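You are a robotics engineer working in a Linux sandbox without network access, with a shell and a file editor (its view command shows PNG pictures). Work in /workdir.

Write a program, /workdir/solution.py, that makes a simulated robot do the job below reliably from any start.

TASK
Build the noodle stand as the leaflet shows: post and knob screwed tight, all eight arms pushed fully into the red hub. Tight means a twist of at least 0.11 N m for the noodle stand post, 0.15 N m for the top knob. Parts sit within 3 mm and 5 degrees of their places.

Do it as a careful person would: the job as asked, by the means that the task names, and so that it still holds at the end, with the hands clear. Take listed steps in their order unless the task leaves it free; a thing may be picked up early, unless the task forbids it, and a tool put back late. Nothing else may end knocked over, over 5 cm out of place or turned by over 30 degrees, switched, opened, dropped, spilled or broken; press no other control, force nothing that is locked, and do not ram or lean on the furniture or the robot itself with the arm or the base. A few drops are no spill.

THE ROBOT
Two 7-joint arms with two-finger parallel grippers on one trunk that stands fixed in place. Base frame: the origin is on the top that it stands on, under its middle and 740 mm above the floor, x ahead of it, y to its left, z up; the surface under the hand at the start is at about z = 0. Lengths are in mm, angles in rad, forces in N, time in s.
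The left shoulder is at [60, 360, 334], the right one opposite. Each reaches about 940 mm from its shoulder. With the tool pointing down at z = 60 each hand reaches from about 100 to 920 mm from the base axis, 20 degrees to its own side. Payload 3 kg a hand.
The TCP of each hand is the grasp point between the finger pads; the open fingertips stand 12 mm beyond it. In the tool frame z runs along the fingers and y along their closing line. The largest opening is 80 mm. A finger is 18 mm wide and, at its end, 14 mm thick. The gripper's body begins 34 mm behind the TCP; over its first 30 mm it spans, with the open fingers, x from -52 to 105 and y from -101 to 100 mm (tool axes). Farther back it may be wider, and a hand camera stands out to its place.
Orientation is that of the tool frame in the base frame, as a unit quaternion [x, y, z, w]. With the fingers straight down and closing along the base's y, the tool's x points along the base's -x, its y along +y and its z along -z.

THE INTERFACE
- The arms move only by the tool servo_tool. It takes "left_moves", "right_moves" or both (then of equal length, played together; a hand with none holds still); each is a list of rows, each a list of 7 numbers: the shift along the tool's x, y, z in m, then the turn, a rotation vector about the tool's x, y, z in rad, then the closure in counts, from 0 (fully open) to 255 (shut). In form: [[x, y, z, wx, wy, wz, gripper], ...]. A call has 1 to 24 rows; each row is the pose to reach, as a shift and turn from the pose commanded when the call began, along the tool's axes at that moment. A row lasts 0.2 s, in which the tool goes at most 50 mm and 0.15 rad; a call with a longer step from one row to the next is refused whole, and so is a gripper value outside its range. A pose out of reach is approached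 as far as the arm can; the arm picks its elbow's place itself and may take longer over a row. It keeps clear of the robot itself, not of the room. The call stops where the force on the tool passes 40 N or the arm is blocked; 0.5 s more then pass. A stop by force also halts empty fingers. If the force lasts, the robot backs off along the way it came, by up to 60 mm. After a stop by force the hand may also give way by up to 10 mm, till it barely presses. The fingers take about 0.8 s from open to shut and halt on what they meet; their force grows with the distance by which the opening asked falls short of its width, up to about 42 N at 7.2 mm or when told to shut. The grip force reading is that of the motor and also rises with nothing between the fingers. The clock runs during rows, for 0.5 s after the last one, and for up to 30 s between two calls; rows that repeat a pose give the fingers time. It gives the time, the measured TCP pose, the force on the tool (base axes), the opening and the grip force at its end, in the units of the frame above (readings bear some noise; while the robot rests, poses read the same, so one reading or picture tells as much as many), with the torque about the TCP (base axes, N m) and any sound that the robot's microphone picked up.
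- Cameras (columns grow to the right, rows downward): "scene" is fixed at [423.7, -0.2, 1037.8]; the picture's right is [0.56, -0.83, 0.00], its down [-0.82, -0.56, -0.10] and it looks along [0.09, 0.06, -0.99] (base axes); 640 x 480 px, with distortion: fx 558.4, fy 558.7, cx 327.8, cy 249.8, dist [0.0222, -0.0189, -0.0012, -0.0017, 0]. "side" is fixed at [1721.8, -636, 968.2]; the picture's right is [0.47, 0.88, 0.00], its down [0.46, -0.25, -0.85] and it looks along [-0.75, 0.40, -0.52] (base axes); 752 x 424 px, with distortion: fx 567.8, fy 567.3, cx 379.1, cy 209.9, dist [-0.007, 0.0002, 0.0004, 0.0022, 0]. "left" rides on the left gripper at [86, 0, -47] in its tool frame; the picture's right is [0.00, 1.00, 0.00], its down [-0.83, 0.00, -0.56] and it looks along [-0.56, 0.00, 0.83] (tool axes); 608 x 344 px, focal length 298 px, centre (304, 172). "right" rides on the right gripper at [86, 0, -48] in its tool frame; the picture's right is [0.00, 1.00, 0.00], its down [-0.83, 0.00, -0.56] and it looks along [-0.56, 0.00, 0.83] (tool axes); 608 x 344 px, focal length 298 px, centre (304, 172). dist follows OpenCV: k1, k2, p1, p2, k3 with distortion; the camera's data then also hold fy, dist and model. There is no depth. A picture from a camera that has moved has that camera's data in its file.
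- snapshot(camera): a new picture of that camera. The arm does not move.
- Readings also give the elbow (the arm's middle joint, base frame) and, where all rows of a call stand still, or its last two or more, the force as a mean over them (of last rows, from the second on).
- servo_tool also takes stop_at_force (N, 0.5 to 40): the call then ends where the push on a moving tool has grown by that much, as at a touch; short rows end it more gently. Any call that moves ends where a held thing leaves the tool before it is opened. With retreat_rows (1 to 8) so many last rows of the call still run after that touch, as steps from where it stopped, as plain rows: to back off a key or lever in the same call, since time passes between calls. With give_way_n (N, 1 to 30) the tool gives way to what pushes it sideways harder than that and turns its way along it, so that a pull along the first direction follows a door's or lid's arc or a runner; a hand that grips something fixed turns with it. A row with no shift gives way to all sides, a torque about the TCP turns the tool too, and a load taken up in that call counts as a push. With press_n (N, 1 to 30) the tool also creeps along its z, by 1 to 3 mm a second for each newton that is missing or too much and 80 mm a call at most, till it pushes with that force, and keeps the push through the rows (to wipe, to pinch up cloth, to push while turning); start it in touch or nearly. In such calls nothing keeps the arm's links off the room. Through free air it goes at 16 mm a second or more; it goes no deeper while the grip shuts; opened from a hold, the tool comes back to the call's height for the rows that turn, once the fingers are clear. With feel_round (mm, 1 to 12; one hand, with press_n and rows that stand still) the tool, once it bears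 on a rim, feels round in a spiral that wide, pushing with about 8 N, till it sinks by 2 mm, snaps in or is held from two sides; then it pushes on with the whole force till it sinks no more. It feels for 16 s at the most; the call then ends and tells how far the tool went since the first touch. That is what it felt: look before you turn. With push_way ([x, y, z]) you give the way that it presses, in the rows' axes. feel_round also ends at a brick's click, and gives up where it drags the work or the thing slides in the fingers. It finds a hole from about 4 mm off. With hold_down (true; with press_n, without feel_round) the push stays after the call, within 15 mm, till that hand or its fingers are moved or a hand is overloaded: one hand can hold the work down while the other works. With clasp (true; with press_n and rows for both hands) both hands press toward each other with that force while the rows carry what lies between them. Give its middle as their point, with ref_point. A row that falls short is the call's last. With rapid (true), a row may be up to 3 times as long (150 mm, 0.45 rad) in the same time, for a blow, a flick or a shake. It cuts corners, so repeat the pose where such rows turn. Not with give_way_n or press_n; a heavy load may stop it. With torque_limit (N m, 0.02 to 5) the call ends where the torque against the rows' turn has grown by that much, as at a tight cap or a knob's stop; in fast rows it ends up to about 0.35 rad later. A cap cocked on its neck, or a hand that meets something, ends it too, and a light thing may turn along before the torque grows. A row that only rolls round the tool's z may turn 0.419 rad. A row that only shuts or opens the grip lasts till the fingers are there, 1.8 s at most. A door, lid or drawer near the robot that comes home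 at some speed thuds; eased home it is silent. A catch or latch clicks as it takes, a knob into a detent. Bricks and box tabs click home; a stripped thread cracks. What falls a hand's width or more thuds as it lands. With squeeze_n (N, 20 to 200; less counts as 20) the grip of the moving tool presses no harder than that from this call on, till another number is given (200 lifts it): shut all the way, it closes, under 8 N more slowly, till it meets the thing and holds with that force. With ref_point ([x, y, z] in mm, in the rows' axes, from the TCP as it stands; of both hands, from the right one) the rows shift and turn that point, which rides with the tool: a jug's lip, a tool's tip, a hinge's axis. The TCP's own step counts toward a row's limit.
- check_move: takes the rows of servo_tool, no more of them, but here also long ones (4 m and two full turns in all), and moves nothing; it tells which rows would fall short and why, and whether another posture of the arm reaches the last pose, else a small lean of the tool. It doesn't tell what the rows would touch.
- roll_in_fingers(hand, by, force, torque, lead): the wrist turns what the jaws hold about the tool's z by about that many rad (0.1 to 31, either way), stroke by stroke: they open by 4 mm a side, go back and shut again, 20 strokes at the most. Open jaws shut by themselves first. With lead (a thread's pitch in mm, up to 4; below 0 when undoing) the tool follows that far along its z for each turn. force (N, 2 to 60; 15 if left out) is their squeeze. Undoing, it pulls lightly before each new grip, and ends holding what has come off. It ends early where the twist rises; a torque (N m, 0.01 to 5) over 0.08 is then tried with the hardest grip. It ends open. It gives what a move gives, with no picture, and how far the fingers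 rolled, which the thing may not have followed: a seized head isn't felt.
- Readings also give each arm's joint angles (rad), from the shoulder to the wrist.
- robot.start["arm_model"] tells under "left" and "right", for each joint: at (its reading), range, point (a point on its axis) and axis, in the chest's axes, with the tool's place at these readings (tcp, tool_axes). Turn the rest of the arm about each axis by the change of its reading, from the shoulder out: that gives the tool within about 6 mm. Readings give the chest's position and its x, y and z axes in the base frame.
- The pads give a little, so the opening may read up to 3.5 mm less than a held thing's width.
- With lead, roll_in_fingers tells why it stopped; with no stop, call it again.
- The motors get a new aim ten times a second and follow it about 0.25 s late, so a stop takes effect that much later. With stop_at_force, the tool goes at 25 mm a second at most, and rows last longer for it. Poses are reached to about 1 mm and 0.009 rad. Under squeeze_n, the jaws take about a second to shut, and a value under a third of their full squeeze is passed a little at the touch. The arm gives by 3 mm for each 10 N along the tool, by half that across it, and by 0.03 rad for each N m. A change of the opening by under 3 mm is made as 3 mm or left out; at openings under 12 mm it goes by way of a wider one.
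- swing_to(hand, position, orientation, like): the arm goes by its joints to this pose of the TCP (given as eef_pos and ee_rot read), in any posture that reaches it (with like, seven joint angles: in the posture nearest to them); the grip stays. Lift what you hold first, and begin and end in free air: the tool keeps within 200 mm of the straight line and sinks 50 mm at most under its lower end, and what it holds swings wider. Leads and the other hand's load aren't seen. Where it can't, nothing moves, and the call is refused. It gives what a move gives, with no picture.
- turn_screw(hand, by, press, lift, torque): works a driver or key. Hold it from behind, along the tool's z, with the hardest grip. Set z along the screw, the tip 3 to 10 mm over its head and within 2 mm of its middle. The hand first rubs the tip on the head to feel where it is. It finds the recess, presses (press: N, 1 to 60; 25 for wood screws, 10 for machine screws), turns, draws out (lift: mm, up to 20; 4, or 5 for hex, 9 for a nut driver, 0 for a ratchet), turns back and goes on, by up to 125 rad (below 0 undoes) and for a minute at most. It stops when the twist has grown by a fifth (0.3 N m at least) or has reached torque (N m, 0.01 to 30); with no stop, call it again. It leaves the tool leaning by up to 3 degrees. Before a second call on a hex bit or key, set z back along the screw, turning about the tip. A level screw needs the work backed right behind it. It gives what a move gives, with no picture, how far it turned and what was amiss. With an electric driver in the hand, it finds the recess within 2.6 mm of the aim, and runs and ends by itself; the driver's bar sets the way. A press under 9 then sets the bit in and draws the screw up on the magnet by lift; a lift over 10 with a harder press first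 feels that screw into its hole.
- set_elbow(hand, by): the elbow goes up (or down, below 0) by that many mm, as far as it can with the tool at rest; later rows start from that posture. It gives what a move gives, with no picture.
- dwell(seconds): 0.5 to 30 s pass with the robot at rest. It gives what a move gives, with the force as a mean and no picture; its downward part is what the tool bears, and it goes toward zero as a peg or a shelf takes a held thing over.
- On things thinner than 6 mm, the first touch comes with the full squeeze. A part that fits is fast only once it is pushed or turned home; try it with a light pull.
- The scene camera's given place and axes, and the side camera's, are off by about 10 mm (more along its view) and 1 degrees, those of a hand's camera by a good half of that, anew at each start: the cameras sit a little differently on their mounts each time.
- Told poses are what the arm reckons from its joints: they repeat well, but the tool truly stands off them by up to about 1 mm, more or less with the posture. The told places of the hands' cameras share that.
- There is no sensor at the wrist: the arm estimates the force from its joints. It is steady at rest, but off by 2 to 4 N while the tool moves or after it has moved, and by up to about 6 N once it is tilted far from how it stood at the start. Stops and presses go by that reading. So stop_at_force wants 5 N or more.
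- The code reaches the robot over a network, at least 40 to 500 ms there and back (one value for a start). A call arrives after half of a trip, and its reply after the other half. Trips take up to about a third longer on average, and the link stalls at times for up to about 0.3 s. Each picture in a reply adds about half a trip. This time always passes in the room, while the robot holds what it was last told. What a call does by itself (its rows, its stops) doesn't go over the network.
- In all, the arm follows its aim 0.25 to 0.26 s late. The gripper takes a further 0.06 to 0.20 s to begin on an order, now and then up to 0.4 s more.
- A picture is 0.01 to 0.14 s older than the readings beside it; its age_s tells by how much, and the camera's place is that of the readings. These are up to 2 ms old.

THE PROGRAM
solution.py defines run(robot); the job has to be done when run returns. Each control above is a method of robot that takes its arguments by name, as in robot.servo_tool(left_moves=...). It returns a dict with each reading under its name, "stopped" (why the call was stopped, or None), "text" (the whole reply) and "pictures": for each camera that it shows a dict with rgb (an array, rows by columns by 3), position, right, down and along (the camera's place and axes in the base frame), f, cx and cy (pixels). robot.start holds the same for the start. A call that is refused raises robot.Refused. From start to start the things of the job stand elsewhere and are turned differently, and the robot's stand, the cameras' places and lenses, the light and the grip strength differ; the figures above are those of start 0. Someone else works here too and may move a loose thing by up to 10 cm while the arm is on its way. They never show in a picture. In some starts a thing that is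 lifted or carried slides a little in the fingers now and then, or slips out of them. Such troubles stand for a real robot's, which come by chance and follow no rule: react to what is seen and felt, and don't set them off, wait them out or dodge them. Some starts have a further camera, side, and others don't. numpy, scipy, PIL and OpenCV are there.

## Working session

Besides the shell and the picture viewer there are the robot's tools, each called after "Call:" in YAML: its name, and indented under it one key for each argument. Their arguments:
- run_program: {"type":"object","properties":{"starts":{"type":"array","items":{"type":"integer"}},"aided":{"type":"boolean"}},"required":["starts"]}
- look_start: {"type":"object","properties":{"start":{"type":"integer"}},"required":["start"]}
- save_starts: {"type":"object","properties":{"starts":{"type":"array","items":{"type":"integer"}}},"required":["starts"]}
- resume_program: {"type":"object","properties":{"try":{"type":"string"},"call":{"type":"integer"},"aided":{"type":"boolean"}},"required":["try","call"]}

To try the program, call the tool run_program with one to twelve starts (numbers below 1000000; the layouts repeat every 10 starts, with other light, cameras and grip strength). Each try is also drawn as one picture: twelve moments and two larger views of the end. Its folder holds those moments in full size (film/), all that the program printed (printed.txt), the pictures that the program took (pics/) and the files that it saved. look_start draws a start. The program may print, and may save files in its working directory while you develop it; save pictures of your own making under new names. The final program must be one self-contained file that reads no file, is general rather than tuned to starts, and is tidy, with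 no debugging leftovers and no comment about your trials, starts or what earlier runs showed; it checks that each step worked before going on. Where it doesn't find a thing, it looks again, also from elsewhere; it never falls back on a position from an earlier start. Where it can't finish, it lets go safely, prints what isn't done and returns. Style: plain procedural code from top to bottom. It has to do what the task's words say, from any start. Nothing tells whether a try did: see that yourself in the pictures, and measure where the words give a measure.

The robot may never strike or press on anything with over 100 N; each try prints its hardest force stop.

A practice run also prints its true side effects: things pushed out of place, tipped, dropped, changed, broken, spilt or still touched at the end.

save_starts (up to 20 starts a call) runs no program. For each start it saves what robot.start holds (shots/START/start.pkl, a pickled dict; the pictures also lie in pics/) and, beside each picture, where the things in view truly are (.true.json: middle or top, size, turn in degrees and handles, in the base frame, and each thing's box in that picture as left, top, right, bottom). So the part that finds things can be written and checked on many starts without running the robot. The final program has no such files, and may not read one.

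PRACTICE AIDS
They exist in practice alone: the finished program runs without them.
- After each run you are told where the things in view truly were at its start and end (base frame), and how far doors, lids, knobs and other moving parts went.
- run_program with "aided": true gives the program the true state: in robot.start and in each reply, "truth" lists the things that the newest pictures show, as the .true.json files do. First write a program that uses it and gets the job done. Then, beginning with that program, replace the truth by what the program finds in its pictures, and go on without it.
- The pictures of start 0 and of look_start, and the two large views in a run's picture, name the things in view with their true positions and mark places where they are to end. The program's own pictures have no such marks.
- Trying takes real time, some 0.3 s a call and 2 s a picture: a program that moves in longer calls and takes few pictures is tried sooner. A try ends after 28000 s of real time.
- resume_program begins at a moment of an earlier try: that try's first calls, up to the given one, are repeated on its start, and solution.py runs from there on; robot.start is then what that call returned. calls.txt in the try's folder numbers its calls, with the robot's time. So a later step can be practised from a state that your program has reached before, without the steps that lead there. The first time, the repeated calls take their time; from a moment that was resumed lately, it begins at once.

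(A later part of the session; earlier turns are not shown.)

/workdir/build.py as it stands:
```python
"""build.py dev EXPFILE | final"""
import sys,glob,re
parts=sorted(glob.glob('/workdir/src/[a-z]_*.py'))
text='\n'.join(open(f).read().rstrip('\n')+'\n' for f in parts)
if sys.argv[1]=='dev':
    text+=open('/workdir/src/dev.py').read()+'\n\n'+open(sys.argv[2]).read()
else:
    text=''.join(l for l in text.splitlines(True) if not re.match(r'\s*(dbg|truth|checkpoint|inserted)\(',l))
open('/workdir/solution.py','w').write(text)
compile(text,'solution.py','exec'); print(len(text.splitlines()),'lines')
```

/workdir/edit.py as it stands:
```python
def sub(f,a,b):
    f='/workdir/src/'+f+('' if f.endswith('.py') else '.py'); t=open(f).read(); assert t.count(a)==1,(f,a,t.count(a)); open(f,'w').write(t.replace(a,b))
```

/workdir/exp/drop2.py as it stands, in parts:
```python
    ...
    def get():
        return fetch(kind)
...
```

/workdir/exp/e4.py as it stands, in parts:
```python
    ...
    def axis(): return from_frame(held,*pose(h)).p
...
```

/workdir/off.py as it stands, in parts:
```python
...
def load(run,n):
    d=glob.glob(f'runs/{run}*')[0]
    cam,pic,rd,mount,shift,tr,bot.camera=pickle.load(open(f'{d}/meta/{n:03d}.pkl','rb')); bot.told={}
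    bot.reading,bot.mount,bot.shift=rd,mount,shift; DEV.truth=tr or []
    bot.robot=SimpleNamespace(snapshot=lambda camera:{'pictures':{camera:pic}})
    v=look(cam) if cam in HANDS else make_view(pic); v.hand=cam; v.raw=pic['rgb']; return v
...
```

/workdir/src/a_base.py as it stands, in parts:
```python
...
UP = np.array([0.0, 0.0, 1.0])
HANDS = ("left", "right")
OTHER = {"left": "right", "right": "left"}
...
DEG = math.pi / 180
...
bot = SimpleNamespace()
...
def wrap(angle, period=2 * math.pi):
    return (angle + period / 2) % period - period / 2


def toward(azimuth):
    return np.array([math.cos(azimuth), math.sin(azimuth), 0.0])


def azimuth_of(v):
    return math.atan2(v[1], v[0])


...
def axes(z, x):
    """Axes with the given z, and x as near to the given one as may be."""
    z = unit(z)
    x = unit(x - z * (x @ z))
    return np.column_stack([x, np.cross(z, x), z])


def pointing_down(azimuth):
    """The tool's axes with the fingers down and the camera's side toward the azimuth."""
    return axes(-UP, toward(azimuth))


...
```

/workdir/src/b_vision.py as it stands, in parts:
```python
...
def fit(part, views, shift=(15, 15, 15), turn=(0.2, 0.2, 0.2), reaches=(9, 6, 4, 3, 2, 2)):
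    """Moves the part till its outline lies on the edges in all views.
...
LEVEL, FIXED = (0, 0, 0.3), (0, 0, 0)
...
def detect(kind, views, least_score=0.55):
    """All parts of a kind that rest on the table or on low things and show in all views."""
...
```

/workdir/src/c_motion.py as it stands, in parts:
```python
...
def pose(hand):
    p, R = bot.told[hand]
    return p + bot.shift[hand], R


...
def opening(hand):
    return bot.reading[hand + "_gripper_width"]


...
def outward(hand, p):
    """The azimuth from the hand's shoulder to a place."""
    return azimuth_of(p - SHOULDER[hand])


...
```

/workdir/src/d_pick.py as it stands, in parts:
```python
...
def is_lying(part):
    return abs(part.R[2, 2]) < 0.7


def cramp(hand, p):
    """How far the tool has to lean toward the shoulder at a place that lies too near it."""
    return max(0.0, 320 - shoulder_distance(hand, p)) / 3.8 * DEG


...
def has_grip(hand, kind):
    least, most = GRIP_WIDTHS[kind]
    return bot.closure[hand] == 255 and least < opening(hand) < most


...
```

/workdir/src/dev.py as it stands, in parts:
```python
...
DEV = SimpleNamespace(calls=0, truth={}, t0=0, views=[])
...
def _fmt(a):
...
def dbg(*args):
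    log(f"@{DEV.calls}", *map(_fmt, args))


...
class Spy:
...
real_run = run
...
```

```bash
cd /workdir && grep -E "^@|truth" runs/070_start5/log.txt | tail -32 | cut -c1-220; ls runs/070_start5/pics | tail -5
```

```text
@92 EDGE left j6 0.06 q3 -1.04 in run persist clear_hands grip
@93 EDGE left j6 0.04 q3 -1.10 in run persist clear_hands
@98 stand <foot [508.4, -111.1, -0.2] z[0.0, -0.0, 1.0] s0.94>
@107 seek [597.18  -2.98  24.  ] [<hub [596.7, -2.7, 15.6] yaw32.4 s0.75>]
@112 take 120 <hub [596.2, -2.1, 17.1] yaw32.7 s0.55>
@114 take 45 <hub [596.7, -2.4, 18.4] yaw33.1 s0.37>
@114 SETBACK get the hub is no longer where it was
@121 stand <foot [508.0, -111.1, -0.3] z[-0.0, -0.0, 1.0] s0.91>
@130 seek [597.14  -3.11  24.  ] [<hub [596.2, -2.5, 16.1] yaw29.7 s0.78>]
@135 take 120 <hub [596.1, -2.1, 17.0] yaw32.3 s0.54>
@137 take 45 <hub [596.6, -2.3, 18.2] yaw32.1 s0.33>
@137 SETBACK get the hub is no longer where it was
@144 stand <foot [508.0, -111.1, -0.2] z[0.0, -0.0, 1.0] s0.92>
@153 seek [597.04  -2.95  24.  ] [<hub [596.7, -2.7, 15.4] yaw32.4 s0.70>]
@158 take 120 <hub [596.1, -2.0, 17.2] yaw32.6 s0.55>
@160 take 45 <hub [596.6, -2.3, 18.3] yaw32.3 s0.30>
@160 SETBACK get the hub is no longer where it was
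@167 stand <foot [507.9, -111.4, -0.2] z[-0.0, -0.0, 1.0] s0.94>
@176 seek [597.04  -3.02  24.  ] [<hub [596.1, -2.3, 16.8] yaw-13.2 s0.78>]
@181 take 120 <hub [596.1, -2.1, 17.3] yaw-12.0 s0.57>
@183 take 45 <hub [596.7, -2.4, 18.5] yaw-12.1 s0.36>
@183 SETBACK get the hub is no longer where it was
@190 stand <foot [508.2, -111.1, -0.2] z[0.0, -0.0, 1.0] s0.94>
@199 seek [597.12  -3.01  24.  ] [<hub [596.5, -2.8, 15.6] yaw30.7 s0.79>]
@204 take 120 <hub [596.0, -2.1, 17.2] yaw32.2 s0.54>
@206 take 45 <hub [596.5, -2.3, 18.2] yaw32.6 s0.33>
@206 SETBACK get the hub is no longer where it was
@213 stand <foot [508.3, -111.1, -0.2] z[0.0, -0.0, 1.0] s0.92>
@222 seek [597.05  -2.96  24.  ] [<hub [596.7, -2.6, 16.2] yaw-12.7 s0.76>]
@227 take 120 <hub [596.2, -2.1, 17.5] yaw-12.6 s0.56>
@229 take 45 <hub [596.8, -2.2, 18.5] yaw-12.7 s0.34>
@229 SETBACK get the hub is no longer where it was
258_left.png
263_left.json
263_left.png
265_left.json
265_left.png
```

View /workdir/runs/070_start5/pics/265_left.png

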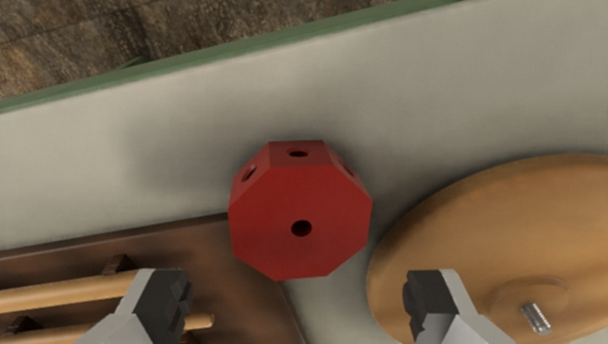

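```bash
cd /workdir && cat off.py | head -60; python3 - <<'E'
import pickle
cam,pic,reading,mount,shift,truth,camera=pickle.load(open('runs/070_start5/meta/229.pkl','rb'))
print([t for t in truth if 'hub' in t['name']])
E
```

```text
"""offline helpers: from off import *"""
import glob,pickle,os,sys
os.chdir('/workdir')
for f in sorted(glob.glob('/workdir/src/[a-z]_*.py')): exec(open(f).read())
_cwd=os.getcwd(); os.makedirs('/tmp/offl',exist_ok=True); os.chdir('/tmp/offl'); exec(open('/workdir/src/dev.py').read()); os.chdir(_cwd)
log=print
def load(run,n):
    d=glob.glob(f'runs/{run}*')[0]
    cam,pic,rd,mount,shift,tr,bot.camera=pickle.load(open(f'{d}/meta/{n:03d}.pkl','rb')); bot.told={}
    bot.reading,bot.mount,bot.shift=rd,mount,shift; DEV.truth=tr or []
    bot.robot=SimpleNamespace(snapshot=lambda camera:{'pictures':{camera:pic}})
    v=look(cam) if cam in HANDS else make_view(pic); v.hand=cam; v.raw=pic['rgb']; return v
def in_tool(v):
    p,R=pose(v.hand); return SimpleNamespace(**{**vars(v),'p':R.T@(v.p-p),'R':R.T@v.R})
def draw(v,parts,k=3,crop=None,img=None,reach=2.5):
    im=cv2.resize(np.ascontiguousarray(v.raw[...,::-1]) if img is None else np.clip(img*3+60,0,255).astype(np.uint8)[...,None].repeat(3,2),None,fx=k,fy=k,interpolation=cv2.INTER_CUBIC)
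    for part in parts:
        pts,miss,sl,clear,_=find_edges(part,v,reach)
        for q,m,c in zip(project(v,pts),miss,clear):
            col=(0,255,0) if abs(m)<.6 and c>.5 else (0,255,255) if c>.5 else (255,0,0)
            cv2.circle(im,tuple(np.round((q+.5)*k-.5).astype(int).tolist()),1,col,-1)
    for h in v.hidden: cv2.polylines(im,[np.round((h[1]+.5)*k).astype(np.int32)],True,(255,0,255),1)
    if crop: im=im[crop[1]*k:crop[3]*k,crop[0]*k:crop[2]*k]
    return im
def save(ims,f='v/a.png',cols=None):
    cols=cols or len(ims); H=max(i.shape[0] for i in ims); W=max(i.shape[1] for i in ims)
    ims=[np.pad(i,((0,H-i.shape[0]),(0,W-i.shape[1]),(0,0))) for i in ims]; ims+=[ims[0]*0]*(-len(ims)%cols)
    cv2.imwrite(f,np.vstack([np.hstack(ims[i:i+cols]) for i in range(0,len(ims),cols)]))
[{'name': 'arm hub', 'centre': [597.0, -2.0, 18.0], 'size': [58.0, 58.0, 26.0], 'yaw': 76.0, 'tilt': 170, 'foot_top_z': [-2.0, 37.0]}]
```

```bash
cd /workdir && grep -n "snap" runs/070_start5/log.txt | tail -6; cat > t28.py <<'E'
from off import *
vs=[load('070_start5',n) for n in (220,222,227,229)]
for views in (vs[:2],vs[:3],vs[1:]):
    part=detect('hub',vs[:2])[0]
    for t in (0,0.1,0.2):
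        s=fit(part,views,(8,8,8),(t,t,0.3),(9,6,4,3,2,2)); print(t,_fmt(s),round(math.degrees(math.acos(min(1,s.R[2,2]))),1))
E
python3 t28.py
```

```text
257:   213 snap left
262:   217 snap scene
265:   220 snap left
267:   222 snap left
273:   227 snap left
276:   229 snap leftTraceback (most recent call last):
  File "/workdir/t28.py", line 6, in <module>
    s=fit(part,views,(8,8,8),(t,t,0.3),(9,6,4,3,2,2)); print(t,_fmt(s),round(math.degrees(math.acos(min(1,s.R[2,2]))),1))
                                                               ^^^^
NameError: name '_fmt' is not defined
```

```bash
cd /workdir && sed -i 's/^from off import \*/from off import *\nfrom off import _fmt/' t28.py && python3 t28.py
```

```text
0 <hub [596.7, -2.6, 16.2] yaw-12.8 s0.76> 0.0
0.1 <hub [596.3, -2.4, 17.1] z[0.068, -0.105, 0.992] s0.88> 7.2
0.2 <hub [596.3, -2.4, 17.1] z[0.072, -0.137, 0.988] s0.90> 8.9
0 <hub [596.2, -2.1, 17.5] yaw-12.6 s0.56> 0.0
0.1 <hub [596.5, -2.0, 17.6] z[0.061, -0.142, 0.988] s0.88> 8.9
0.2 <hub [596.6, -2.0, 17.6] z[0.069, -0.148, 0.987] s0.88> 9.4
0 <hub [596.7, -2.3, 18.5] yaw-12.6 s0.35> 0.0
0.1 <hub [596.9, -2.2, 18.0] z[0.076, -0.146, 0.986] s0.82> 9.4
0.2 <hub [596.9, -2.2, 18.0] z[0.078, -0.147, 0.986] s0.82> 9.6
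```

```bash
cd /workdir && python3 - <<'E'
from edit import sub
sub('d_pick','''    turn = (0.1, 0.1, 0.1) if is_lying(part) else LEVEL if part.kind == "hub" else FIXED
    return fit(part, views, (8, 8, 8), turn, (9, 6, 4, 3, 2, 2))
''','''    """Fits a part anew; one that fits far better when it may tilt leans on something."""
    leaning = fit(part, views, (8, 8, 8), (0.1, 0.1, 0.1))
    level = fit(part, views, (8, 8, 8), LEVEL if part.kind == "hub" else FIXED)
    return leaning if is_lying(part) or leaning.score > level.score + 0.15 else level
''')
sub('d_pick','''        side = outward(hand, part.p) + math.pi if cramp(hand, part.p) > 0 else bot.front
        if part.kind == "hub":
            p, width = part.p + 3 * UP, 76
            side += wrap(azimuth_of(part.R[:, 0]) - side, 45 * DEG)
        else:
            p, width = part.p + (7 if axis[2] > 0 else 16) * UP, 54
        R = pointing_down(side)
''','''        side = outward(hand, part.p) + math.pi if cramp(hand, part.p) > 0 else bot.front
        up = axis * np.sign(axis[2])
        if part.kind == "hub":
            p, width = part.p + 3 * up, 76
            side += wrap(azimuth_of(part.R[:, 0]) - side, 45 * DEG)
        else:
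            p, width = part.p + (7 if axis[2] > 0 else 16) * up, 54
        R = axes(-up, toward(side))
''')
E
cat exp/slide.py; ls runs | grep 4073; cat runs/062_start4073/printed.txt; head -5 runs/062_start4073/calls.txt; grep -l "slip\|left the" runs/*/calls.txt | head; grep -l "left the tool\|leaves the tool\|no longer in" runs/*/log.txt | head -20
```

```text
real_fetch = fetch
RNG = []
def fetch(kind):
    fresh = not any(bot.held.values())
    hand = real_fetch(kind)
    if fresh:
        a = RNG[0].uniform(math.pi - 0.3, 2 * math.pi + 0.3)
        d = 10 * np.array([math.cos(a), 0, 0.7 * math.sin(a)])
        bot.held[hand].p = bot.held[hand].p + d
        dbg("INJECT", kind, d)
    return hand

def run(robot):
    RNG.append(np.random.default_rng(int(abs(robot.start["left_eef_pos"][0]) * 10)))
    real_run(Spy(robot))
062_start4073
063_start4073
setback: the left hand does not reach [ 478. -119.  266.]
setback: the left hand was stopped: stopped in row 5 (left hand): the held thing left the tool; the commanded pose is now the measured one
setback: the arm does not go into the hole
the stand is built
1 4.0 s swing_to
2 4.9 s servo_tool
3 8.5 s swing_to
4 8.6 s snapshot
5 11.6 s swing_to
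runs/044_start32/log.txt
runs/045_start32/log.txt
runs/061_start48/log.txt
runs/063_start4073/log.txt
runs/067_start124/log.txt
```

```bash
cd /workdir && for r in 044_start32 061_start48 063_start4073 067_start124; do echo == $r; grep -n -B3 "left the tool" runs/$r/log.txt | cut -c1-150; grep -E "SETBACK" runs/$r/log.txt | cut -c1-120 | head -4;  done; grep -E "seek" runs/063_start4073/log.txt | cut -c1-150 | head -5
```

```text
== 044_start32
256-   490 806.4 l1 [588.5, -137.6, 237.2] F[-0.6, -2.0, -1.4] T[0.21, -0.07, -0.14] w41.8 q0.56,-0.387,1.168,-1.789  | 
257-   491 807.4 l1 [588.8, -137.3, 237.1] F[-0.6, -2.0, -1.3] T[0.21, -0.08, -0.14] w41.8 q0.559,-0.387,1.168,-1.789  | 
258-   492 809.2 l1 [589.2, -136.9, 236.9] F[0.8, -1.7, -1.4] T[0.15, -0.03, -0.02] w29.9 q0.559,-0.387,1.168,-1.789  | 
259:   493 811.2 l10 [587.5, -137.5, 233.0] F[-3.2, -1.5, -1.5] T[0.05, -0.2, 0.08] w0.0 q0.588,-0.414,1.164,-1.965 {'press_n': 6} | stopped in row 7 
@286 SETBACK mount_knob the knob is no longer where it was
== 061_start48
575-   803 1038.2 l1 [570.2, -131.5, 250.6] F[0.0, 1.9, -0.1] T[-0.21, -0.1, -0.03] w39.6 q-0.007,0.005,1.11,1.868  | 
576-   804 1038.9 l1 [569.9, -131.4, 237.9] F[-1.3, 1.6, 2.0] T[-0.21, -0.2, -0.01] w39.6 q-0.007,0.003,1.084,1.862  | 
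577-   805 1039.9 l1 [570.0, -131.4, 237.7] F[-0.2, 0.7, 1.7] T[-0.22, -0.24, -0.01] w30.0 q-0.007,0.003,1.084,1.862  | 
578:   806 1042.3 l7 [572.9, -129.3, 237.8] F[1.0, 1.2, -0.3] T[-0.05, -0.24, -0.05] w0.0 q0.035,-0.023,1.087,1.609  | stopped in row 7 (left hand): t
== 063_start4073
168-   133 199.1 l1 [427.7, 86.2, 69.1] F[-1.7, -0.7, -0.5] T[0.27, -0.05, 0.01] w58.1 q0.007,-0.007,0.326,-2.494  | 
169-   134 snap left
170-@134 held <hub [-0.4, 0.0, 3.4] z[-0.004, -0.002, -1.0] s0.00> -> <hub [-1.6, -0.5, 6.2] z[-0.06, -0.002, -0.998] s0.52> TRUE [-0.5  0.3 47.7] t1
171:   135 199.8 l5 [427.2, 86.7, 85.7] F[-1.1, -1.0, 0.1] T[0.25, 0.03, 0.06] w7.6 q0.01,-0.009,0.363,-2.492  | stopped in row 1 (left hand): the hel
172:@135 SETBACK mount_hub the left hand was stopped: stopped in row 1 (left hand): the held thing left the tool; the commanded pose is now the measur
@135 SETBACK mount_hub the left hand was stopped: stopped in row 1 (left hand): the held thing left the tool; the comman
@158 SETBACK mount_hub the hub is no longer where it was
== 067_start124
299-   230 336.8 r24 [452.3, -186.3, 388.7] F[0.4, 2.7, -2.1] T[-0.28, 0.28, -0.06] w30.2 q-0.187,0.03,1.141,-2.615  | 
300-   231 337.9 r2 [451.5, -199.7, 388.4] F[-0.2, 1.9, -1.3] T[-0.23, 0.22, -0.2] w30.2 q-0.173,-0.072,1.208,-2.69  | 
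301-   232 340.8 l0 [430.2, 560.6, 318.7] F[0.0, -0.8, 1.0] T[0.25, -0.03, 0.09] w55.9 q-0.101,-0.038,1.019,-2.039 swing_to | 
302:   233 343.0 r0 [453.9, -276.6, 388.7] F[0.3, -0.8, -0.1] T[-0.04, -0.05, 0.26] w0.0 q-0.065,-0.031,1.215,-1.695 swing_to | heard: thud / stopped 
@130 SETBACK mount_hub the hub is no longer where it was
@187 SETBACK mount_knob the knob is no longer where it was
@233 SETBACK mount_knob the right hand does not reach [ 450. -300.  390.]
@306 SETBACK mount_knob the knob is no longer where it was
@40 seek [ 422.16 -405.94   24.  ] [<post [423.6, -407.4, 31.3] z[-0.03, 1.0, -0.003] s0.85>]
@121 seek [426.68  82.08  24.  ] [<hub [427.6, 85.5, 21.4] yaw45.3 s0.88>]
@151 seek [428.78  82.97  24.  ] [<hub [429.8, 86.3, 20.7] yaw-1.8 s0.94>]
@174 seek [446.86 135.23  24.  ] [<hub [448.1, 139.3, 21.0] yaw3.9 s0.94>]
@208 seek [407.33 172.21  24.  ] [<knob [409.2, 176.1, 26.5] z[0.0, 0.0, 1.0] s0.62>]
```

```bash
cd /workdir && cat > exp/fall.py <<'E'
KINDS = ("post", "hub", "knob")
class Dropper(Spy):
    def __getattr__(self, name):
        call = Spy.__getattr__(self, name)
        def wrapped(**kw):
            hand = kw.get("hand") or next((h for h in HANDS if h + "_moves" in kw), None)
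            held = bot.held.get(hand) if hand and name in ("swing_to", "servo_tool") else None
            if held and DEV.todo.get(held.kind, 0) > 0 and has_grip(hand, held.kind) and "press_n" not in kw and not bot.held[OTHER[hand]] and pose(hand)[0][2] > 50:
                chance = 0.45 if name == "swing_to" else 0.08
                if DEV.rng.random() < chance:
                    DEV.todo[held.kind] -= 1
                    if name == "swing_to":
                        p0 = np.array(bot.reading[hand + "_eef_pos"])
                        mid = p0 + DEV.rng.uniform(0.1, 0.9) * (np.array(kw["position"]) - p0)
                        try:
                            call(**{**kw, "position": mid.tolist()})
                        except self.Refused:
                            pass
                    servo = Spy.__getattr__(self, "servo_tool")
                    r = servo(**{hand + "_moves": [[0] * 6 + [int(255 * (1 - min(80, opening(hand) + 10) / 80))]] * 3})
                    servo(**{hand + "_moves": [[0] * 6 + [255]] * 5})
                    Spy.__getattr__(self, "snapshot")(camera="scene")
                    print("DROP", held.kind, r[hand + "_eef_pos"], "stand", np.round(bot.stand.p[:2]), "->",
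                          [(t["centre"], t["tilt"]) for t in DEV.truth if held.kind in t["name"].replace("arm hub", "hub")] if held.kind != "arm" else "")
                    dbg("DROP", held.kind)
            return call(**kw)
        return wrapped

def run(robot):
    seed = int(abs(robot.start["left_eef_pos"][0]) * 10)
    DEV.rng = np.random.default_rng(seed)
    DEV.todo = {k: 1 for k in KINDS}
    if seed % 3:
        DEV.todo["post"] = 0
    globals()["mount_arms"] = lambda: None
    real_run(Dropper(robot))
E
python3 build.py dev exp/fall.py
```

```text
1727 lines
```

Call:
run_program:
  starts: [0,1,2,3,4,5,6,7,8,9]
  aided: true

```text
start 0: the program ran to its end; ended at 410 s after 254 calls; force stops 0; side effects: none; picture: runs/071_start0/film.png
truly, at the start (base frame, mm): noodle stand foot middle [434.0, -7.0, 20.0], turned 112.0 degrees; arm hub middle [242.0, 79.0, 22.0], turned 135.0 degrees; drying arm middle [695.0, -112.0, 23.0], turned 48.0 degrees; drying arm middle [666.0, -143.0, 23.0], turned 48.0 degrees; drying arm middle [638.0, -174.0, 23.0], turned 48.0 degrees; drying arm middle [610.0, -205.0, 23.0], turned 48.0 degrees; drying arm middle [332.0, 263.0, 23.0], turned -135.0 degrees; drying arm middle [302.0, 233.0, 23.0], turned -135.0 degrees; drying arm middle [273.0, 204.0, 23.0], turned -135.0 degrees; drying arm middle [243.0, 174.0, 23.0], turned -135.0 degrees; noodle stand post middle [575.0, -256.0, 30.0], turned 48.0 degrees; top knob middle [166.0, 183.0, 28.0], turned -173.0 degrees; left noodle board middle [626.0, -193.0, 13.0], turned 138.0 degrees; right noodle board middle [254.0, 191.0, 11.0], turned 135.0 degrees; small yellow t-shirt middle [528.0, -574.0, 38.0], its own corners (two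 of the hem, then the upper outer ends) [[519.0, -566.0, 27.0], [523.0, -589.0, 5.0], [585.0, -548.0, 5.0], [499.0, -661.0, 7.0]], the middle of its top edge [566.0, -622.0, 5.0], 18% lying open
truly, at the end (base frame, mm): noodle stand foot middle [435.0, -7.0, 20.0], turned -142.0 degrees; arm hub middle [435.0, -8.0, 199.0], turned -7.0 degrees; drying arm middle [694.0, -113.0, 23.0], turned 47.0 degrees; drying arm middle [666.0, -144.0, 23.0], turned 47.0 degrees; drying arm middle [637.0, -175.0, 23.0], turned 47.0 degrees; drying arm middle [609.0, -206.0, 23.0], turned 47.0 degrees; drying arm middle [332.0, 263.0, 23.0], turned -135.0 degrees; drying arm middle [302.0, 233.0, 23.0], turned -135.0 degrees; drying arm middle [273.0, 204.0, 23.0], turned -135.0 degrees; drying arm middle [243.0, 174.0, 23.0], turned -135.0 degrees; noodle stand post middle [435.0, -7.0, 126.0], turned -29.0 degrees; top knob middle [435.0, -7.0, 231.0], turned 33.0 degrees; small yellow t-shirt middle [528.0, -574.0, 38.0], its own corners (two of the hem, then the upper outer ends) [[519.0, -566.0, 27.0], [523.0, -589.0, 5.0], [585.0, -548.0, 5.0], [499.0, -661.0, 7.0]], the middle of its top edge [566.0, -622.0, 5.0], 18% lying open; ironing basket middle [536.0, -577.0, 23.0], turned -135.0 degrees
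DROP hub [433.5, -5.5, 224.9] stand [434.  -5.] -> [([435.0, -6.0, 199.0], 0)]
the stand is built

start 1: the program ran to its end; ended at 488 s after 304 calls; force stops 0; side effects: none; picture: runs/071_start1/film.png
truly, at the start (base frame, mm): noodle stand foot middle [466.0, 20.0, 20.0], turned -125.0 degrees; arm hub middle [204.0, 63.0, 22.0], turned -148.0 degrees; drying arm middle [694.0, -102.0, 23.0], turned 48.0 degrees; drying arm middle [666.0, -133.0, 23.0], turned 48.0 degrees; drying arm middle [638.0, -164.0, 23.0], turned 48.0 degrees; drying arm middle [610.0, -195.0, 23.0], turned 48.0 degrees; drying arm middle [328.0, 257.0, 23.0], turned -136.0 degrees; drying arm middle [298.0, 227.0, 23.0], turned -136.0 degrees; drying arm middle [268.0, 198.0, 23.0], turned -136.0 degrees; drying arm middle [238.0, 168.0, 23.0], turned -136.0 degrees; noodle stand post middle [576.0, -247.0, 30.0], turned 48.0 degrees; top knob middle [117.0, 148.0, 28.0], turned -59.0 degrees; noodle stand leaflet middle [344.0, -260.0, 133.0], turned 134.0 degrees; left noodle board middle [626.0, -183.0, 13.0], turned 138.0 degrees
truly, at the end (base frame, mm): noodle stand foot middle [473.0, 17.0, 20.0], turned -128.0 degrees; arm hub middle [349.0, 40.0, 13.0], turned -44.0 degrees; drying arm middle [694.0, -102.0, 23.0], turned 48.0 degrees; drying arm middle [666.0, -133.0, 23.0], turned 48.0 degrees; drying arm middle [638.0, -164.0, 23.0], turned 48.0 degrees; drying arm middle [610.0, -196.0, 23.0], turned 48.0 degrees; drying arm middle [328.0, 257.0, 23.0], turned -136.0 degrees; drying arm middle [298.0, 227.0, 23.0], turned -136.0 degrees; drying arm middle [268.0, 198.0, 23.0], turned -136.0 degrees; drying arm middle [238.0,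 168.0, 23.0], turned -136.0 degrees; noodle stand post middle [473.0, 17.0, 126.0], turned -133.0 degrees; top knob middle [117.0, 148.0, 28.0], turned -59.0 degrees; small yellow t-shirt middle [528.0, -574.0, 38.0], its own corners (two of the hem, then the upper outer ends) [[519.0, -566.0, 27.0], [523.0, -589.0, 5.0], [585.0, -548.0, 5.0], [499.0, -661.0, 7.0]], the middle of its top edge [566.0, -622.0, 5.0], 18% lying open; ironing basket middle [536.0, -577.0, 23.0], turned -135.0 degrees; noodle stand leaflet middle [344.0, -260.0, 133.0], turned 134.0 degrees
DROP hub [348.1, 40.7, 266.7] stand [468.  19.] -> [([349.0, 40.0, 13.0], 0)]
setback: the left hand does not hold the hub
setback: something lies in the way beside the hub
setback: something lies in the way beside the hub
setback: something lies in the way beside the hub
setback: something lies in the way beside the hub
setback: something lies in the way beside the hub
setback: something lies in the way beside the hub
not done: hub, knob, arms (0 of 8 arms are in)

start 2: the program ran to its end; ended at 443 s after 252 calls; force stops 0; side effects: none; picture: runs/071_start2/film.png
truly, at the start (base frame, mm): noodle stand foot middle [572.0, -129.0, 20.0], turned 12.0 degrees; arm hub middle [404.0, 126.0, 22.0], turned 178.0 degrees; drying arm middle [627.0, -393.0, 23.0], turned -1.0 degrees; drying arm middle [585.0, -392.0, 23.0], turned -1.0 degrees; drying arm middle [543.0, -391.0, 23.0], turned -1.0 degrees; drying arm middle [501.0, -390.0, 23.0], turned -1.0 degrees; drying arm middle [619.0, 148.0, 23.0], turned -180.0 degrees; drying arm middle [577.0, 148.0, 23.0], turned -180.0 degrees; drying arm middle [535.0, 148.0, 23.0], turned -180.0 degrees; drying arm middle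 [493.0, 148.0, 23.0], turned -180.0 degrees; noodle stand post middle [440.0, -398.0, 30.0], turned -1.0 degrees; top knob middle [418.0, 270.0, 28.0], turned -94.0 degrees; right noodle board middle [513.0, 152.0, 11.0], turned 90.0 degrees; left noodle board middle [521.0, -395.0, 13.0], turned 89.0 degrees; noodle stand leaflet middle [218.0, -46.0, 133.0], turned 94.0 degrees
truly, at the end (base frame, mm): noodle stand foot middle [576.0, -130.0, 20.0], turned -142.0 degrees; arm hub middle [576.0, -131.0, 199.0], turned 121.0 degrees; drying arm middle [626.0, -393.0, 23.0], turned -1.0 degrees; drying arm middle [585.0, -392.0, 23.0], turned -1.0 degrees; drying arm middle [543.0, -391.0, 23.0], turned -1.0 degrees; drying arm middle [501.0, -390.0, 23.0], turned -1.0 degrees; drying arm middle [619.0, 148.0, 23.0], turned -180.0 degrees; drying arm middle [577.0, 148.0, 23.0], turned -180.0 degrees; drying arm middle [535.0, 148.0, 23.0], turned -180.0 degrees; drying arm middle [493.0, 148.0, 23.0], turned -180.0 degrees; noodle stand post middle [576.0, -130.0, 126.0], turned 73.0 degrees; top knob middle [576.0, -130.0, 231.0], turned -35.0 degrees; left noodle board middle [521.0, -395.0, 13.0], turned 89.0 degrees; small yellow t-shirt middle [167.0, -580.0, 38.0], its own corners (two of the hem, then the upper outer ends) [[166.0, -568.0, 27.0], [153.0, -586.0, 5.0], [226.0, -602.0, 5.0], [85.0, -620.0, 7.0]], the middle of its top edge [160.0, -641.0, 5.0], 18% lying open; ironing basket middle [170.0, -587.0, 23.0], turned 180.0 degrees
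the stand is built

start 3: the program ran to its end; ended at 603 s after 370 calls; force stops 0; side effects: none; picture: runs/071_start3/film.png
truly, at the start (base frame, mm): noodle stand foot middle [475.0, -120.0, 20.0], turned 82.0 degrees; arm hub middle [427.0, 85.0, 22.0], turned 90.0 degrees; drying arm middle [609.0, -372.0, 23.0], turned 2.0 degrees; drying arm middle [567.0, -374.0, 23.0], turned 2.0 degrees; drying arm middle [525.0, -375.0, 23.0], turned 2.0 degrees; drying arm middle [483.0, -376.0, 23.0], turned 2.0 degrees; drying arm middle [621.0, 151.0, 23.0], turned 180.0 degrees; drying arm middle [579.0, 151.0, 23.0], turned 180.0 degrees; drying arm middle [537.0, 151.0, 23.0], turned 180.0 degrees; drying arm middle [495.0, 151.0, 23.0], turned 180.0 degrees; noodle stand post middle [422.0, -387.0, 30.0], turned 2.0 degrees; top knob middle [409.0, 176.0, 28.0], turned 72.0 degrees; right noodle board middle [515.0, 155.0, 11.0], turned 90.0 degrees; left noodle board middle [503.0, -380.0, 13.0], turned 92.0 degrees; noodle stand leaflet middle [186.0, -11.0, 133.0], turned 84.0 degrees
truly, at the end (base frame, mm): noodle stand foot middle [478.0, -119.0, 20.0], turned -170.0 degrees; arm hub middle [478.0, -119.0, 199.0], turned -68.0 degrees; drying arm middle [609.0, -372.0, 23.0], turned 2.0 degrees; drying arm middle [567.0, -374.0, 23.0], turned 2.0 degrees; drying arm middle [525.0, -375.0, 23.0], turned 2.0 degrees; drying arm middle [483.0, -376.0, 23.0], turned 2.0 degrees; drying arm middle [621.0, 151.0, 23.0], turned -180.0 degrees; drying arm middle [579.0, 151.0, 23.0], turned -180.0 degrees; drying arm middle [537.0, 151.0, 23.0], turned -180.0 degrees; drying arm middle [495.0, 151.0, 23.0], turned -180.0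 degrees; noodle stand post middle [478.0, -119.0, 126.0], turned -32.0 degrees; top knob middle [478.0, -119.0, 231.0], turned -114.0 degrees; left noodle board middle [503.0, -380.0, 13.0], turned 92.0 degrees; small yellow t-shirt middle [167.0, -579.0, 38.0], its own corners (two of the hem, then the upper outer ends) [[167.0, -568.0, 27.0], [153.0, -586.0, 5.0], [226.0, -602.0, 5.0], [85.0, -620.0, 7.0]], the middle of its top edge [160.0, -641.0, 5.0], 18% lying open; ironing basket middle [170.0, -587.0, 23.0], turned -180.0 degrees
DROP hub [427.4, 86.7, 69.4] stand [ 477. -118.] -> [([427.0, 86.0, 22.0], 0)]
setback: the left hand does not hold the hub
DROP knob [422.8, 111.8, 275.0] stand [ 477. -119.] -> [([423.0, 111.0, 28.0], 0)]
setback: the left hand does not hold the knob
setback: the knob is no longer where it was
the stand is built

start 4: the program ran to its end; ended at 889 s after 576 calls; force stops 0; side effects: none; picture: runs/071_start4/film.png
truly, at the start (base frame, mm): noodle stand foot middle [488.0, -119.0, 20.0], turned -86.0 degrees; arm hub middle [397.0, 48.0, 22.0], turned -140.0 degrees; drying arm middle [618.0, -361.0, 23.0], turned 5.0 degrees; drying arm middle [576.0, -364.0, 23.0], turned 5.0 degrees; drying arm middle [534.0, -367.0, 23.0], turned 5.0 degrees; drying arm middle [492.0, -371.0, 23.0], turned 5.0 degrees; drying arm middle [621.0, 151.0, 23.0], turned 180.0 degrees; drying arm middle [579.0, 151.0, 23.0], turned 180.0 degrees; drying arm middle [537.0, 151.0, 23.0], turned 180.0 degrees; drying arm middle [495.0, 151.0, 23.0], turned 180.0 degrees; noodle stand post middle [432.0, -385.0, 30.0], turned 5.0 degrees; top knob middle [321.0, 201.0, 19.0], turned 171.0 degrees; right noodle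 board middle [515.0, 155.0, 11.0], turned 90.0 degrees; left noodle board middle [512.0, -373.0, 13.0], turned 95.0 degrees
truly, at the end (base frame, mm): noodle stand foot middle [488.0, -119.0, 20.0], turned -90.0 degrees; arm hub middle [488.0, -119.0, 199.0], turned -43.0 degrees; drying arm middle [617.0, -361.0, 23.0], turned 5.0 degrees; drying arm middle [575.0, -364.0, 23.0], turned 5.0 degrees; drying arm middle [533.0, -367.0, 23.0], turned 5.0 degrees; drying arm middle [491.0, -371.0, 23.0], turned 5.0 degrees; drying arm middle [621.0, 151.0, 23.0], turned 180.0 degrees; drying arm middle [579.0, 151.0, 23.0], turned 180.0 degrees; drying arm middle [537.0, 151.0, 23.0], turned 180.0 degrees; drying arm middle [495.0, 151.0, 23.0], turned 180.0 degrees; noodle stand post middle [488.0, -119.0, 126.0], turned -143.0 degrees; top knob middle [438.0, 101.0, 29.0], turned 25.0 degrees; left noodle board middle [512.0, -373.0, 13.0], turned 95.0 degrees; small yellow t-shirt middle [167.0, -579.0, 38.0], its own corners (two of the hem, then the upper outer ends) [[167.0, -568.0, 27.0], [153.0, -586.0, 5.0], [226.0, -602.0, 5.0], [85.0, -620.0, 7.0]], the middle of its top edge [160.0, -641.0, 5.0], 18% lying open; ironing basket middle [170.0, -587.0, 23.0], turned -180.0 degrees
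DROP knob [450.1, 100.1, 389.0] stand [ 488. -118.] -> [([438.0, 101.0, 29.0], 146)]
setback: the left hand does not hold the knob
setback: no loose knob is to be seen
setback: no loose knob is to be seen
setback: the knob is no longer where it was
setback: no loose knob is to be seen
setback: the knob is no longer where it was
setback: no loose knob is to be seen
not done: knob, arms (0 of 8 arms are in)

start 5: the program ran to its end; ended at 612 s after 354 calls; force stops 6, the hardest at 40 N; side effects: none; picture: runs/071_start5/film.png
truly, at the start (base frame, mm): noodle stand foot middle [508.0, -111.0, 20.0], turned 106.0 degrees; arm hub middle [346.0, 123.0, 22.0], turned 93.0 degrees; drying arm middle [571.0, -371.0, 23.0], turned 0.0 degrees; drying arm middle [529.0, -371.0, 23.0], turned 0.0 degrees; drying arm middle [487.0, -371.0, 23.0], turned 0.0 degrees; drying arm middle [445.0, -371.0, 23.0], turned 0.0 degrees; drying arm middle [571.0, 151.0, 23.0], turned -180.0 degrees; drying arm middle [529.0, 151.0, 23.0], turned -180.0 degrees; drying arm middle [487.0, 151.0, 23.0], turned -180.0 degrees; drying arm middle [445.0, 151.0, 23.0], turned -180.0 degrees; noodle stand post middle [384.0, -380.0, 30.0], turned 0.0 degrees; top knob middle [389.0, 232.0, 28.0], turned -155.0 degrees; left noodle board middle [465.0, -375.0, 13.0], turned 90.0 degrees; right noodle board middle [465.0, 155.0, 11.0], turned 90.0 degrees
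truly, at the end (base frame, mm): noodle stand foot middle [521.0, -125.0, 20.0], turned 99.0 degrees; arm hub middle [522.0, -126.0, 199.0], turned -84.0 degrees; drying arm middle [571.0, -371.0, 23.0], turned 0.0 degrees; drying arm middle [529.0, -371.0, 23.0], turned 0.0 degrees; drying arm middle [487.0, -371.0, 23.0], turned 0.0 degrees; drying arm middle [445.0, -371.0, 23.0], turned 0.0 degrees; drying arm middle [571.0, 151.0, 23.0], turned -180.0 degrees; drying arm middle [529.0, 151.0, 23.0], turned -180.0 degrees; drying arm middle [487.0, 151.0, 23.0], turned -180.0 degrees; drying arm middle [445.0, 151.0, 23.0], turned -180.0 degrees; noodle stand post middle [521.0, -125.0, 126.0], turned -145.0 degrees; top knob middle [477.0, -21.0, 19.0], turned 76.0 degrees; left noodle board middle [465.0, -375.0, 13.0], turned 90.0 degrees; small yellow t-shirt middle [117.0, -579.0, 38.0], its own corners (two of the hem, then the upper outer ends) [[117.0, -568.0, 27.0], [103.0, -586.0, 5.0], [176.0, -602.0, 5.0], [35.0, -620.0, 7.0]], the middle of its top edge [110.0, -641.0, 5.0], 18% lying open; ironing basket middle [120.0, -587.0, 23.0], turned -180.0 degrees
DROP hub [409.1, 33.2, 268.0] stand [ 510. -112.] -> [([409.0, 33.0, 22.0], 0)]
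setback: the left hand does not hold the hub
DROP knob [477.1, -21.1, 277.1] stand [ 510. -112.] -> [([477.0, -21.0, 19.0], 0)]
setback: the left hand does not hold the knob
setback: the left hand was stopped: stopped in row 4 (left hand): the force on the tool passed its limit at 40 N (the readings are from after the stop); the commanded pose is now the measured one
setback: the left hand was stopped: stopped in row 4 (left hand): the force on the tool passed its limit at 40 N (the readings are from after the stop); the commanded pose is now the measured one
setback: the left hand was stopped: stopped in row 4 (left hand): the force on the tool passed its limit at 40 N (the readings are from after the stop); the commanded pose is now the measured one
setback: the left hand was stopped: stopped in row 4 (left hand): the force on the tool passed its limit at 40 N (the readings are from after the stop); the commanded pose is now the measured one
setback: the left hand was stopped: stopped in row 4 (left hand): the force on the tool passed its limit at 40 N (the readings are from after the stop); the commanded pose is now the measured one
setback: the left hand was stopped: stopped in row 4 (left hand): the force on the tool passed its limit at 40 N (the readings are from after the stop); the commanded pose is now the measured one
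not done: knob, arms (0 of 8 arms are in)

start 6: the program ran to its end; ended at 626 s after 420 calls; force stops 0; side effects: none; picture: runs/071_start6/film.png
truly, at the start (base frame, mm): noodle stand foot middle [501.0, -105.0, 20.0], turned -107.0 degrees; arm hub middle [437.0, 129.0, 22.0], turned -88.0 degrees; drying arm middle [620.0, -393.0, 23.0], turned -4.0 degrees; drying arm middle [578.0, -390.0, 23.0], turned -4.0 degrees; drying arm middle [536.0, -387.0, 23.0], turned -4.0 degrees; drying arm middle [494.0, -384.0, 23.0], turned -4.0 degrees; drying arm middle [621.0, 151.0, 23.0], turned 180.0 degrees; drying arm middle [579.0, 151.0, 23.0], turned 180.0 degrees; drying arm middle [537.0, 151.0, 23.0], turned 180.0 degrees; drying arm middle [495.0, 151.0, 23.0], turned 180.0 degrees; noodle stand post middle [433.0, -389.0, 30.0], turned -4.0 degrees; top knob middle [449.0, 223.0, 28.0], turned 4.0 degrees; right noodle board middle [515.0, 155.0, 11.0], turned 90.0 degrees; left noodle board middle [514.0, -389.0, 13.0], turned 86.0 degrees; noodle stand leaflet middle [210.0, -11.0, 133.0], turned 87.0 degrees
truly, at the end (base frame, mm): noodle stand foot middle [506.0, -107.0, 20.0], turned 60.0 degrees; arm hub middle [506.0, -107.0, 199.0], turned -168.0 degrees; drying arm middle [620.0, -393.0, 23.0], turned -4.0 degrees; drying arm middle [578.0, -390.0, 23.0], turned -4.0 degrees; drying arm middle [536.0, -387.0, 23.0], turned -4.0 degrees; drying arm middle [494.0, -384.0, 23.0], turned -4.0 degrees; drying arm middle [621.0, 151.0, 23.0], turned 180.0 degrees; drying arm middle [579.0, 151.0, 23.0], turned 180.0 degrees; drying arm middle [537.0, 151.0, 23.0], turned 180.0 degrees; drying arm middle [495.0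, 151.0, 23.0], turned 180.0 degrees; noodle stand post middle [506.0, -107.0, 126.0], turned 30.0 degrees; top knob middle [506.0, -107.0, 231.0], turned -76.0 degrees; left noodle board middle [514.0, -389.0, 13.0], turned 86.0 degrees; small yellow t-shirt middle [167.0, -580.0, 38.0], its own corners (two of the hem, then the upper outer ends) [[166.0, -568.0, 27.0], [153.0, -586.0, 5.0], [226.0, -602.0, 5.0], [85.0, -620.0, 7.0]], the middle of its top edge [160.0, -641.0, 5.0], 18% lying open; ironing basket middle [170.0, -587.0, 23.0], turned 180.0 degrees
setback: the hub is no longer where it was
DROP hub [433.9, 71.9, 69.0] stand [ 503. -107.] -> [([434.0, 72.0, 22.0], 0)]
setback: the left hand does not hold the hub
DROP knob [473.6, 68.9, 276.4] stand [ 504. -107.] -> [([474.0, 70.0, 28.0], 0)]
setback: the left hand does not hold the knob
setback: the knob is no longer where it was
setback: the knob is no longer where it was
setback: the knob is no longer where it was
the stand is built

start 7: the program ran to its end; ended at 606 s after 329 calls; force stops 0; side effects: none; picture: runs/071_start7/film.png
truly, at the start (base frame, mm): noodle stand foot middle [523.0, -104.0, 20.0], turned -173.0 degrees; arm hub middle [390.0, 76.0, 22.0], turned -111.0 degrees; drying arm middle [626.0, -380.0, 23.0], turned -3.0 degrees; drying arm middle [584.0, -378.0, 23.0], turned -3.0 degrees; drying arm middle [542.0, -376.0, 23.0], turned -3.0 degrees; drying arm middle [500.0, -375.0, 23.0], turned -3.0 degrees; drying arm middle [618.0, 152.0, 23.0], turned 179.0 degrees; drying arm middle [576.0, 153.0, 23.0], turned 179.0 degrees; drying arm middle [534.0, 154.0, 23.0], turned 179.0 degrees; drying arm middle [492.0, 155.0, 23.0], turned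 179.0 degrees; noodle stand post middle [439.0, -381.0, 30.0], turned -3.0 degrees; top knob middle [430.0, 238.0, 28.0], turned 9.0 degrees; right noodle board middle [513.0, 158.0, 11.0], turned 89.0 degrees; left noodle board middle [520.0, -380.0, 13.0], turned 87.0 degrees; noodle stand leaflet middle [203.0, -37.0, 133.0], turned 91.0 degrees
truly, at the end (base frame, mm): noodle stand foot middle [525.0, -106.0, 20.0], turned 2.0 degrees; arm hub middle [525.0, -106.0, 199.0], turned -94.0 degrees; drying arm middle [626.0, -380.0, 23.0], turned -3.0 degrees; drying arm middle [584.0, -378.0, 23.0], turned -3.0 degrees; drying arm middle [542.0, -376.0, 23.0], turned -3.0 degrees; drying arm middle [500.0, -375.0, 23.0], turned -3.0 degrees; drying arm middle [618.0, 152.0, 23.0], turned 179.0 degrees; drying arm middle [576.0, 153.0, 23.0], turned 179.0 degrees; drying arm middle [534.0, 154.0, 23.0], turned 179.0 degrees; drying arm middle [492.0, 155.0, 23.0], turned 179.0 degrees; noodle stand post middle [525.0, -106.0, 126.0], turned 41.0 degrees; top knob middle [525.0, -106.0, 231.0], turned -90.0 degrees; left noodle board middle [520.0, -380.0, 13.0], turned 87.0 degrees; small yellow t-shirt middle [167.0, -579.0, 38.0], its own corners (two of the hem, then the upper outer ends) [[167.0, -568.0, 27.0], [153.0, -586.0, 5.0], [226.0, -602.0, 5.0], [85.0, -620.0, 7.0]], the middle of its top edge [160.0, -641.0, 5.0], 18% lying open; ironing basket middle [170.0, -587.0, 23.0], turned -180.0 degrees
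DROP hub [444.3, 3.2, 266.7] stand [ 525. -105.] -> [([446.0, 5.0, 18.0], 10)]
setback: the left hand does not hold the hub
DROP knob [442.7, 188.7, 275.0] stand [ 525. -105.] -> [([443.0, 188.0, 28.0], 0)]
setback: the left hand does not hold the knob
the stand is built

start 8: the program ran to its end; ended at 457 s after 283 calls; force stops 0; side effects: none; picture: runs/071_start8/film.png
truly, at the start (base frame, mm): noodle stand foot middle [572.0, -128.0, 20.0], turned 1.0 degrees; arm hub middle [430.0, -10.0, 22.0], turned -52.0 degrees; drying arm middle [625.0, -430.0, 23.0], turned -2.0 degrees; drying arm middle [583.0, -428.0, 23.0], turned -2.0 degrees; drying arm middle [541.0, -427.0, 23.0], turned -2.0 degrees; drying arm middle [499.0, -425.0, 23.0], turned -2.0 degrees; drying arm middle [621.0, 101.0, 23.0], turned 180.0 degrees; drying arm middle [579.0, 101.0, 23.0], turned 180.0 degrees; drying arm middle [537.0, 101.0, 23.0], turned 180.0 degrees; drying arm middle [495.0, 101.0, 23.0], turned 180.0 degrees; noodle stand post middle [438.0, -432.0, 30.0], turned -2.0 degrees; top knob middle [674.0, 152.0, 19.0], turned -26.0 degrees; right noodle board middle [515.0, 105.0, 11.0], turned 90.0 degrees; left noodle board middle [519.0, -430.0, 13.0], turned 88.0 degrees
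truly, at the end (base frame, mm): noodle stand foot middle [578.0, -129.0, 20.0], turned -151.0 degrees; arm hub middle [577.0, -129.0, 199.0], turned -100.0 degrees; drying arm middle [623.0, -430.0, 23.0], turned -2.0 degrees; drying arm middle [581.0, -428.0, 23.0], turned -2.0 degrees; drying arm middle [539.0, -427.0, 23.0], turned -2.0 degrees; drying arm middle [497.0, -425.0, 23.0], turned -2.0 degrees; drying arm middle [621.0, 101.0, 23.0], turned -180.0 degrees; drying arm middle [579.0, 101.0, 23.0], turned -180.0 degrees; drying arm middle [537.0, 101.0, 23.0], turned -180.0 degrees; drying arm middle [495.0, 101.0, 23.0], turned -180.0 degrees; noodle stand post middle [578.0, -129.0, 126.0], turned 72.0 degrees; top knob middle [578.0, -129.0, 231.0], turned 41.0 degrees; left noodle board middle [518.0, -430.0, 13.0], turned 88.0 degrees; small yellow t-shirt middle [167.0, -629.0, 38.0], its own corners (two of the hem, then the upper outer ends) [[167.0, -618.0, 27.0], [153.0, -636.0, 5.0], [226.0, -652.0, 5.0], [85.0, -670.0, 7.0]], the middle of its top edge [160.0, -691.0, 5.0], 18% lying open; ironing basket middle [170.0, -637.0, 23.0], turned -180.0 degrees
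DROP post [437.3, -449.5, 150.9] stand [ 572. -128.] -> [([437.0, -432.0, 30.0], 90)]
setback: the right hand does not hold the post
the stand is built

start 9: the program ran to its end; ended at 467 s after 287 calls; force stops 0; side effects: none; picture: runs/071_start9/film.png
truly, at the start (base frame, mm): noodle stand foot middle [582.0, -100.0, 20.0], turned 108.0 degrees; arm hub middle [437.0, 113.0, 22.0], turned 75.0 degrees; drying arm middle [621.0, -371.0, 23.0], turned 0.0 degrees; drying arm middle [579.0, -371.0, 23.0], turned 0.0 degrees; drying arm middle [537.0, -371.0, 23.0], turned 0.0 degrees; drying arm middle [495.0, -371.0, 23.0], turned 0.0 degrees; drying arm middle [621.0, 151.0, 23.0], turned -180.0 degrees; drying arm middle [579.0, 151.0, 23.0], turned -180.0 degrees; drying arm middle [537.0, 151.0, 23.0], turned -180.0 degrees; drying arm middle [495.0, 151.0, 23.0], turned -180.0 degrees; noodle stand post middle [434.0, -380.0, 30.0], turned 0.0 degrees; top knob middle [455.0, 219.0, 28.0], turned 100.0 degrees; right noodle board middle [515.0, 155.0, 11.0], turned 90.0 degrees; left noodle board middle [515.0, -375.0, 13.0], turned 90.0 degrees
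truly, at the end (base frame, mm): noodle stand foot middle [584.0, -102.0, 20.0], turned -52.0 degrees; arm hub middle [584.0, -102.0, 199.0], turned 29.0 degrees; drying arm middle [620.0, -371.0, 23.0], turned 0.0 degrees; drying arm middle [578.0, -371.0, 23.0], turned 0.0 degrees; drying arm middle [536.0, -371.0, 23.0], turned 0.0 degrees; drying arm middle [494.0, -371.0, 23.0], turned 0.0 degrees; drying arm middle [621.0, 151.0, 23.0], turned -180.0 degrees; drying arm middle [579.0, 151.0, 23.0], turned -180.0 degrees; drying arm middle [537.0, 151.0, 23.0], turned -180.0 degrees; drying arm middle [495.0, 151.0, 23.0], turned -180.0 degrees; noodle stand post middle [584.0, -102.0, 126.0], turned 68.0 degrees; top knob middle [584.0, -102.0, 231.0], turned 156.0 degrees; left noodle board middle [514.0, -375.0, 13.0], turned 90.0 degrees; small yellow t-shirt middle [167.0, -579.0, 38.0], its own corners (two of the hem, then the upper outer ends) [[167.0, -568.0, 27.0], [153.0, -586.0, 5.0], [226.0, -602.0, 5.0], [85.0, -620.0, 7.0]], the middle of its top edge [160.0, -641.0, 5.0], 18% lying open; ironing basket middle [170.0, -587.0, 23.0], turned -180.0 degrees
DROP knob [454.0, 218.5, 69.7] stand [ 584. -101.] -> [([455.0, 218.0, 28.0], 0)]
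setback: the left hand does not hold the knob
the stand is built
```

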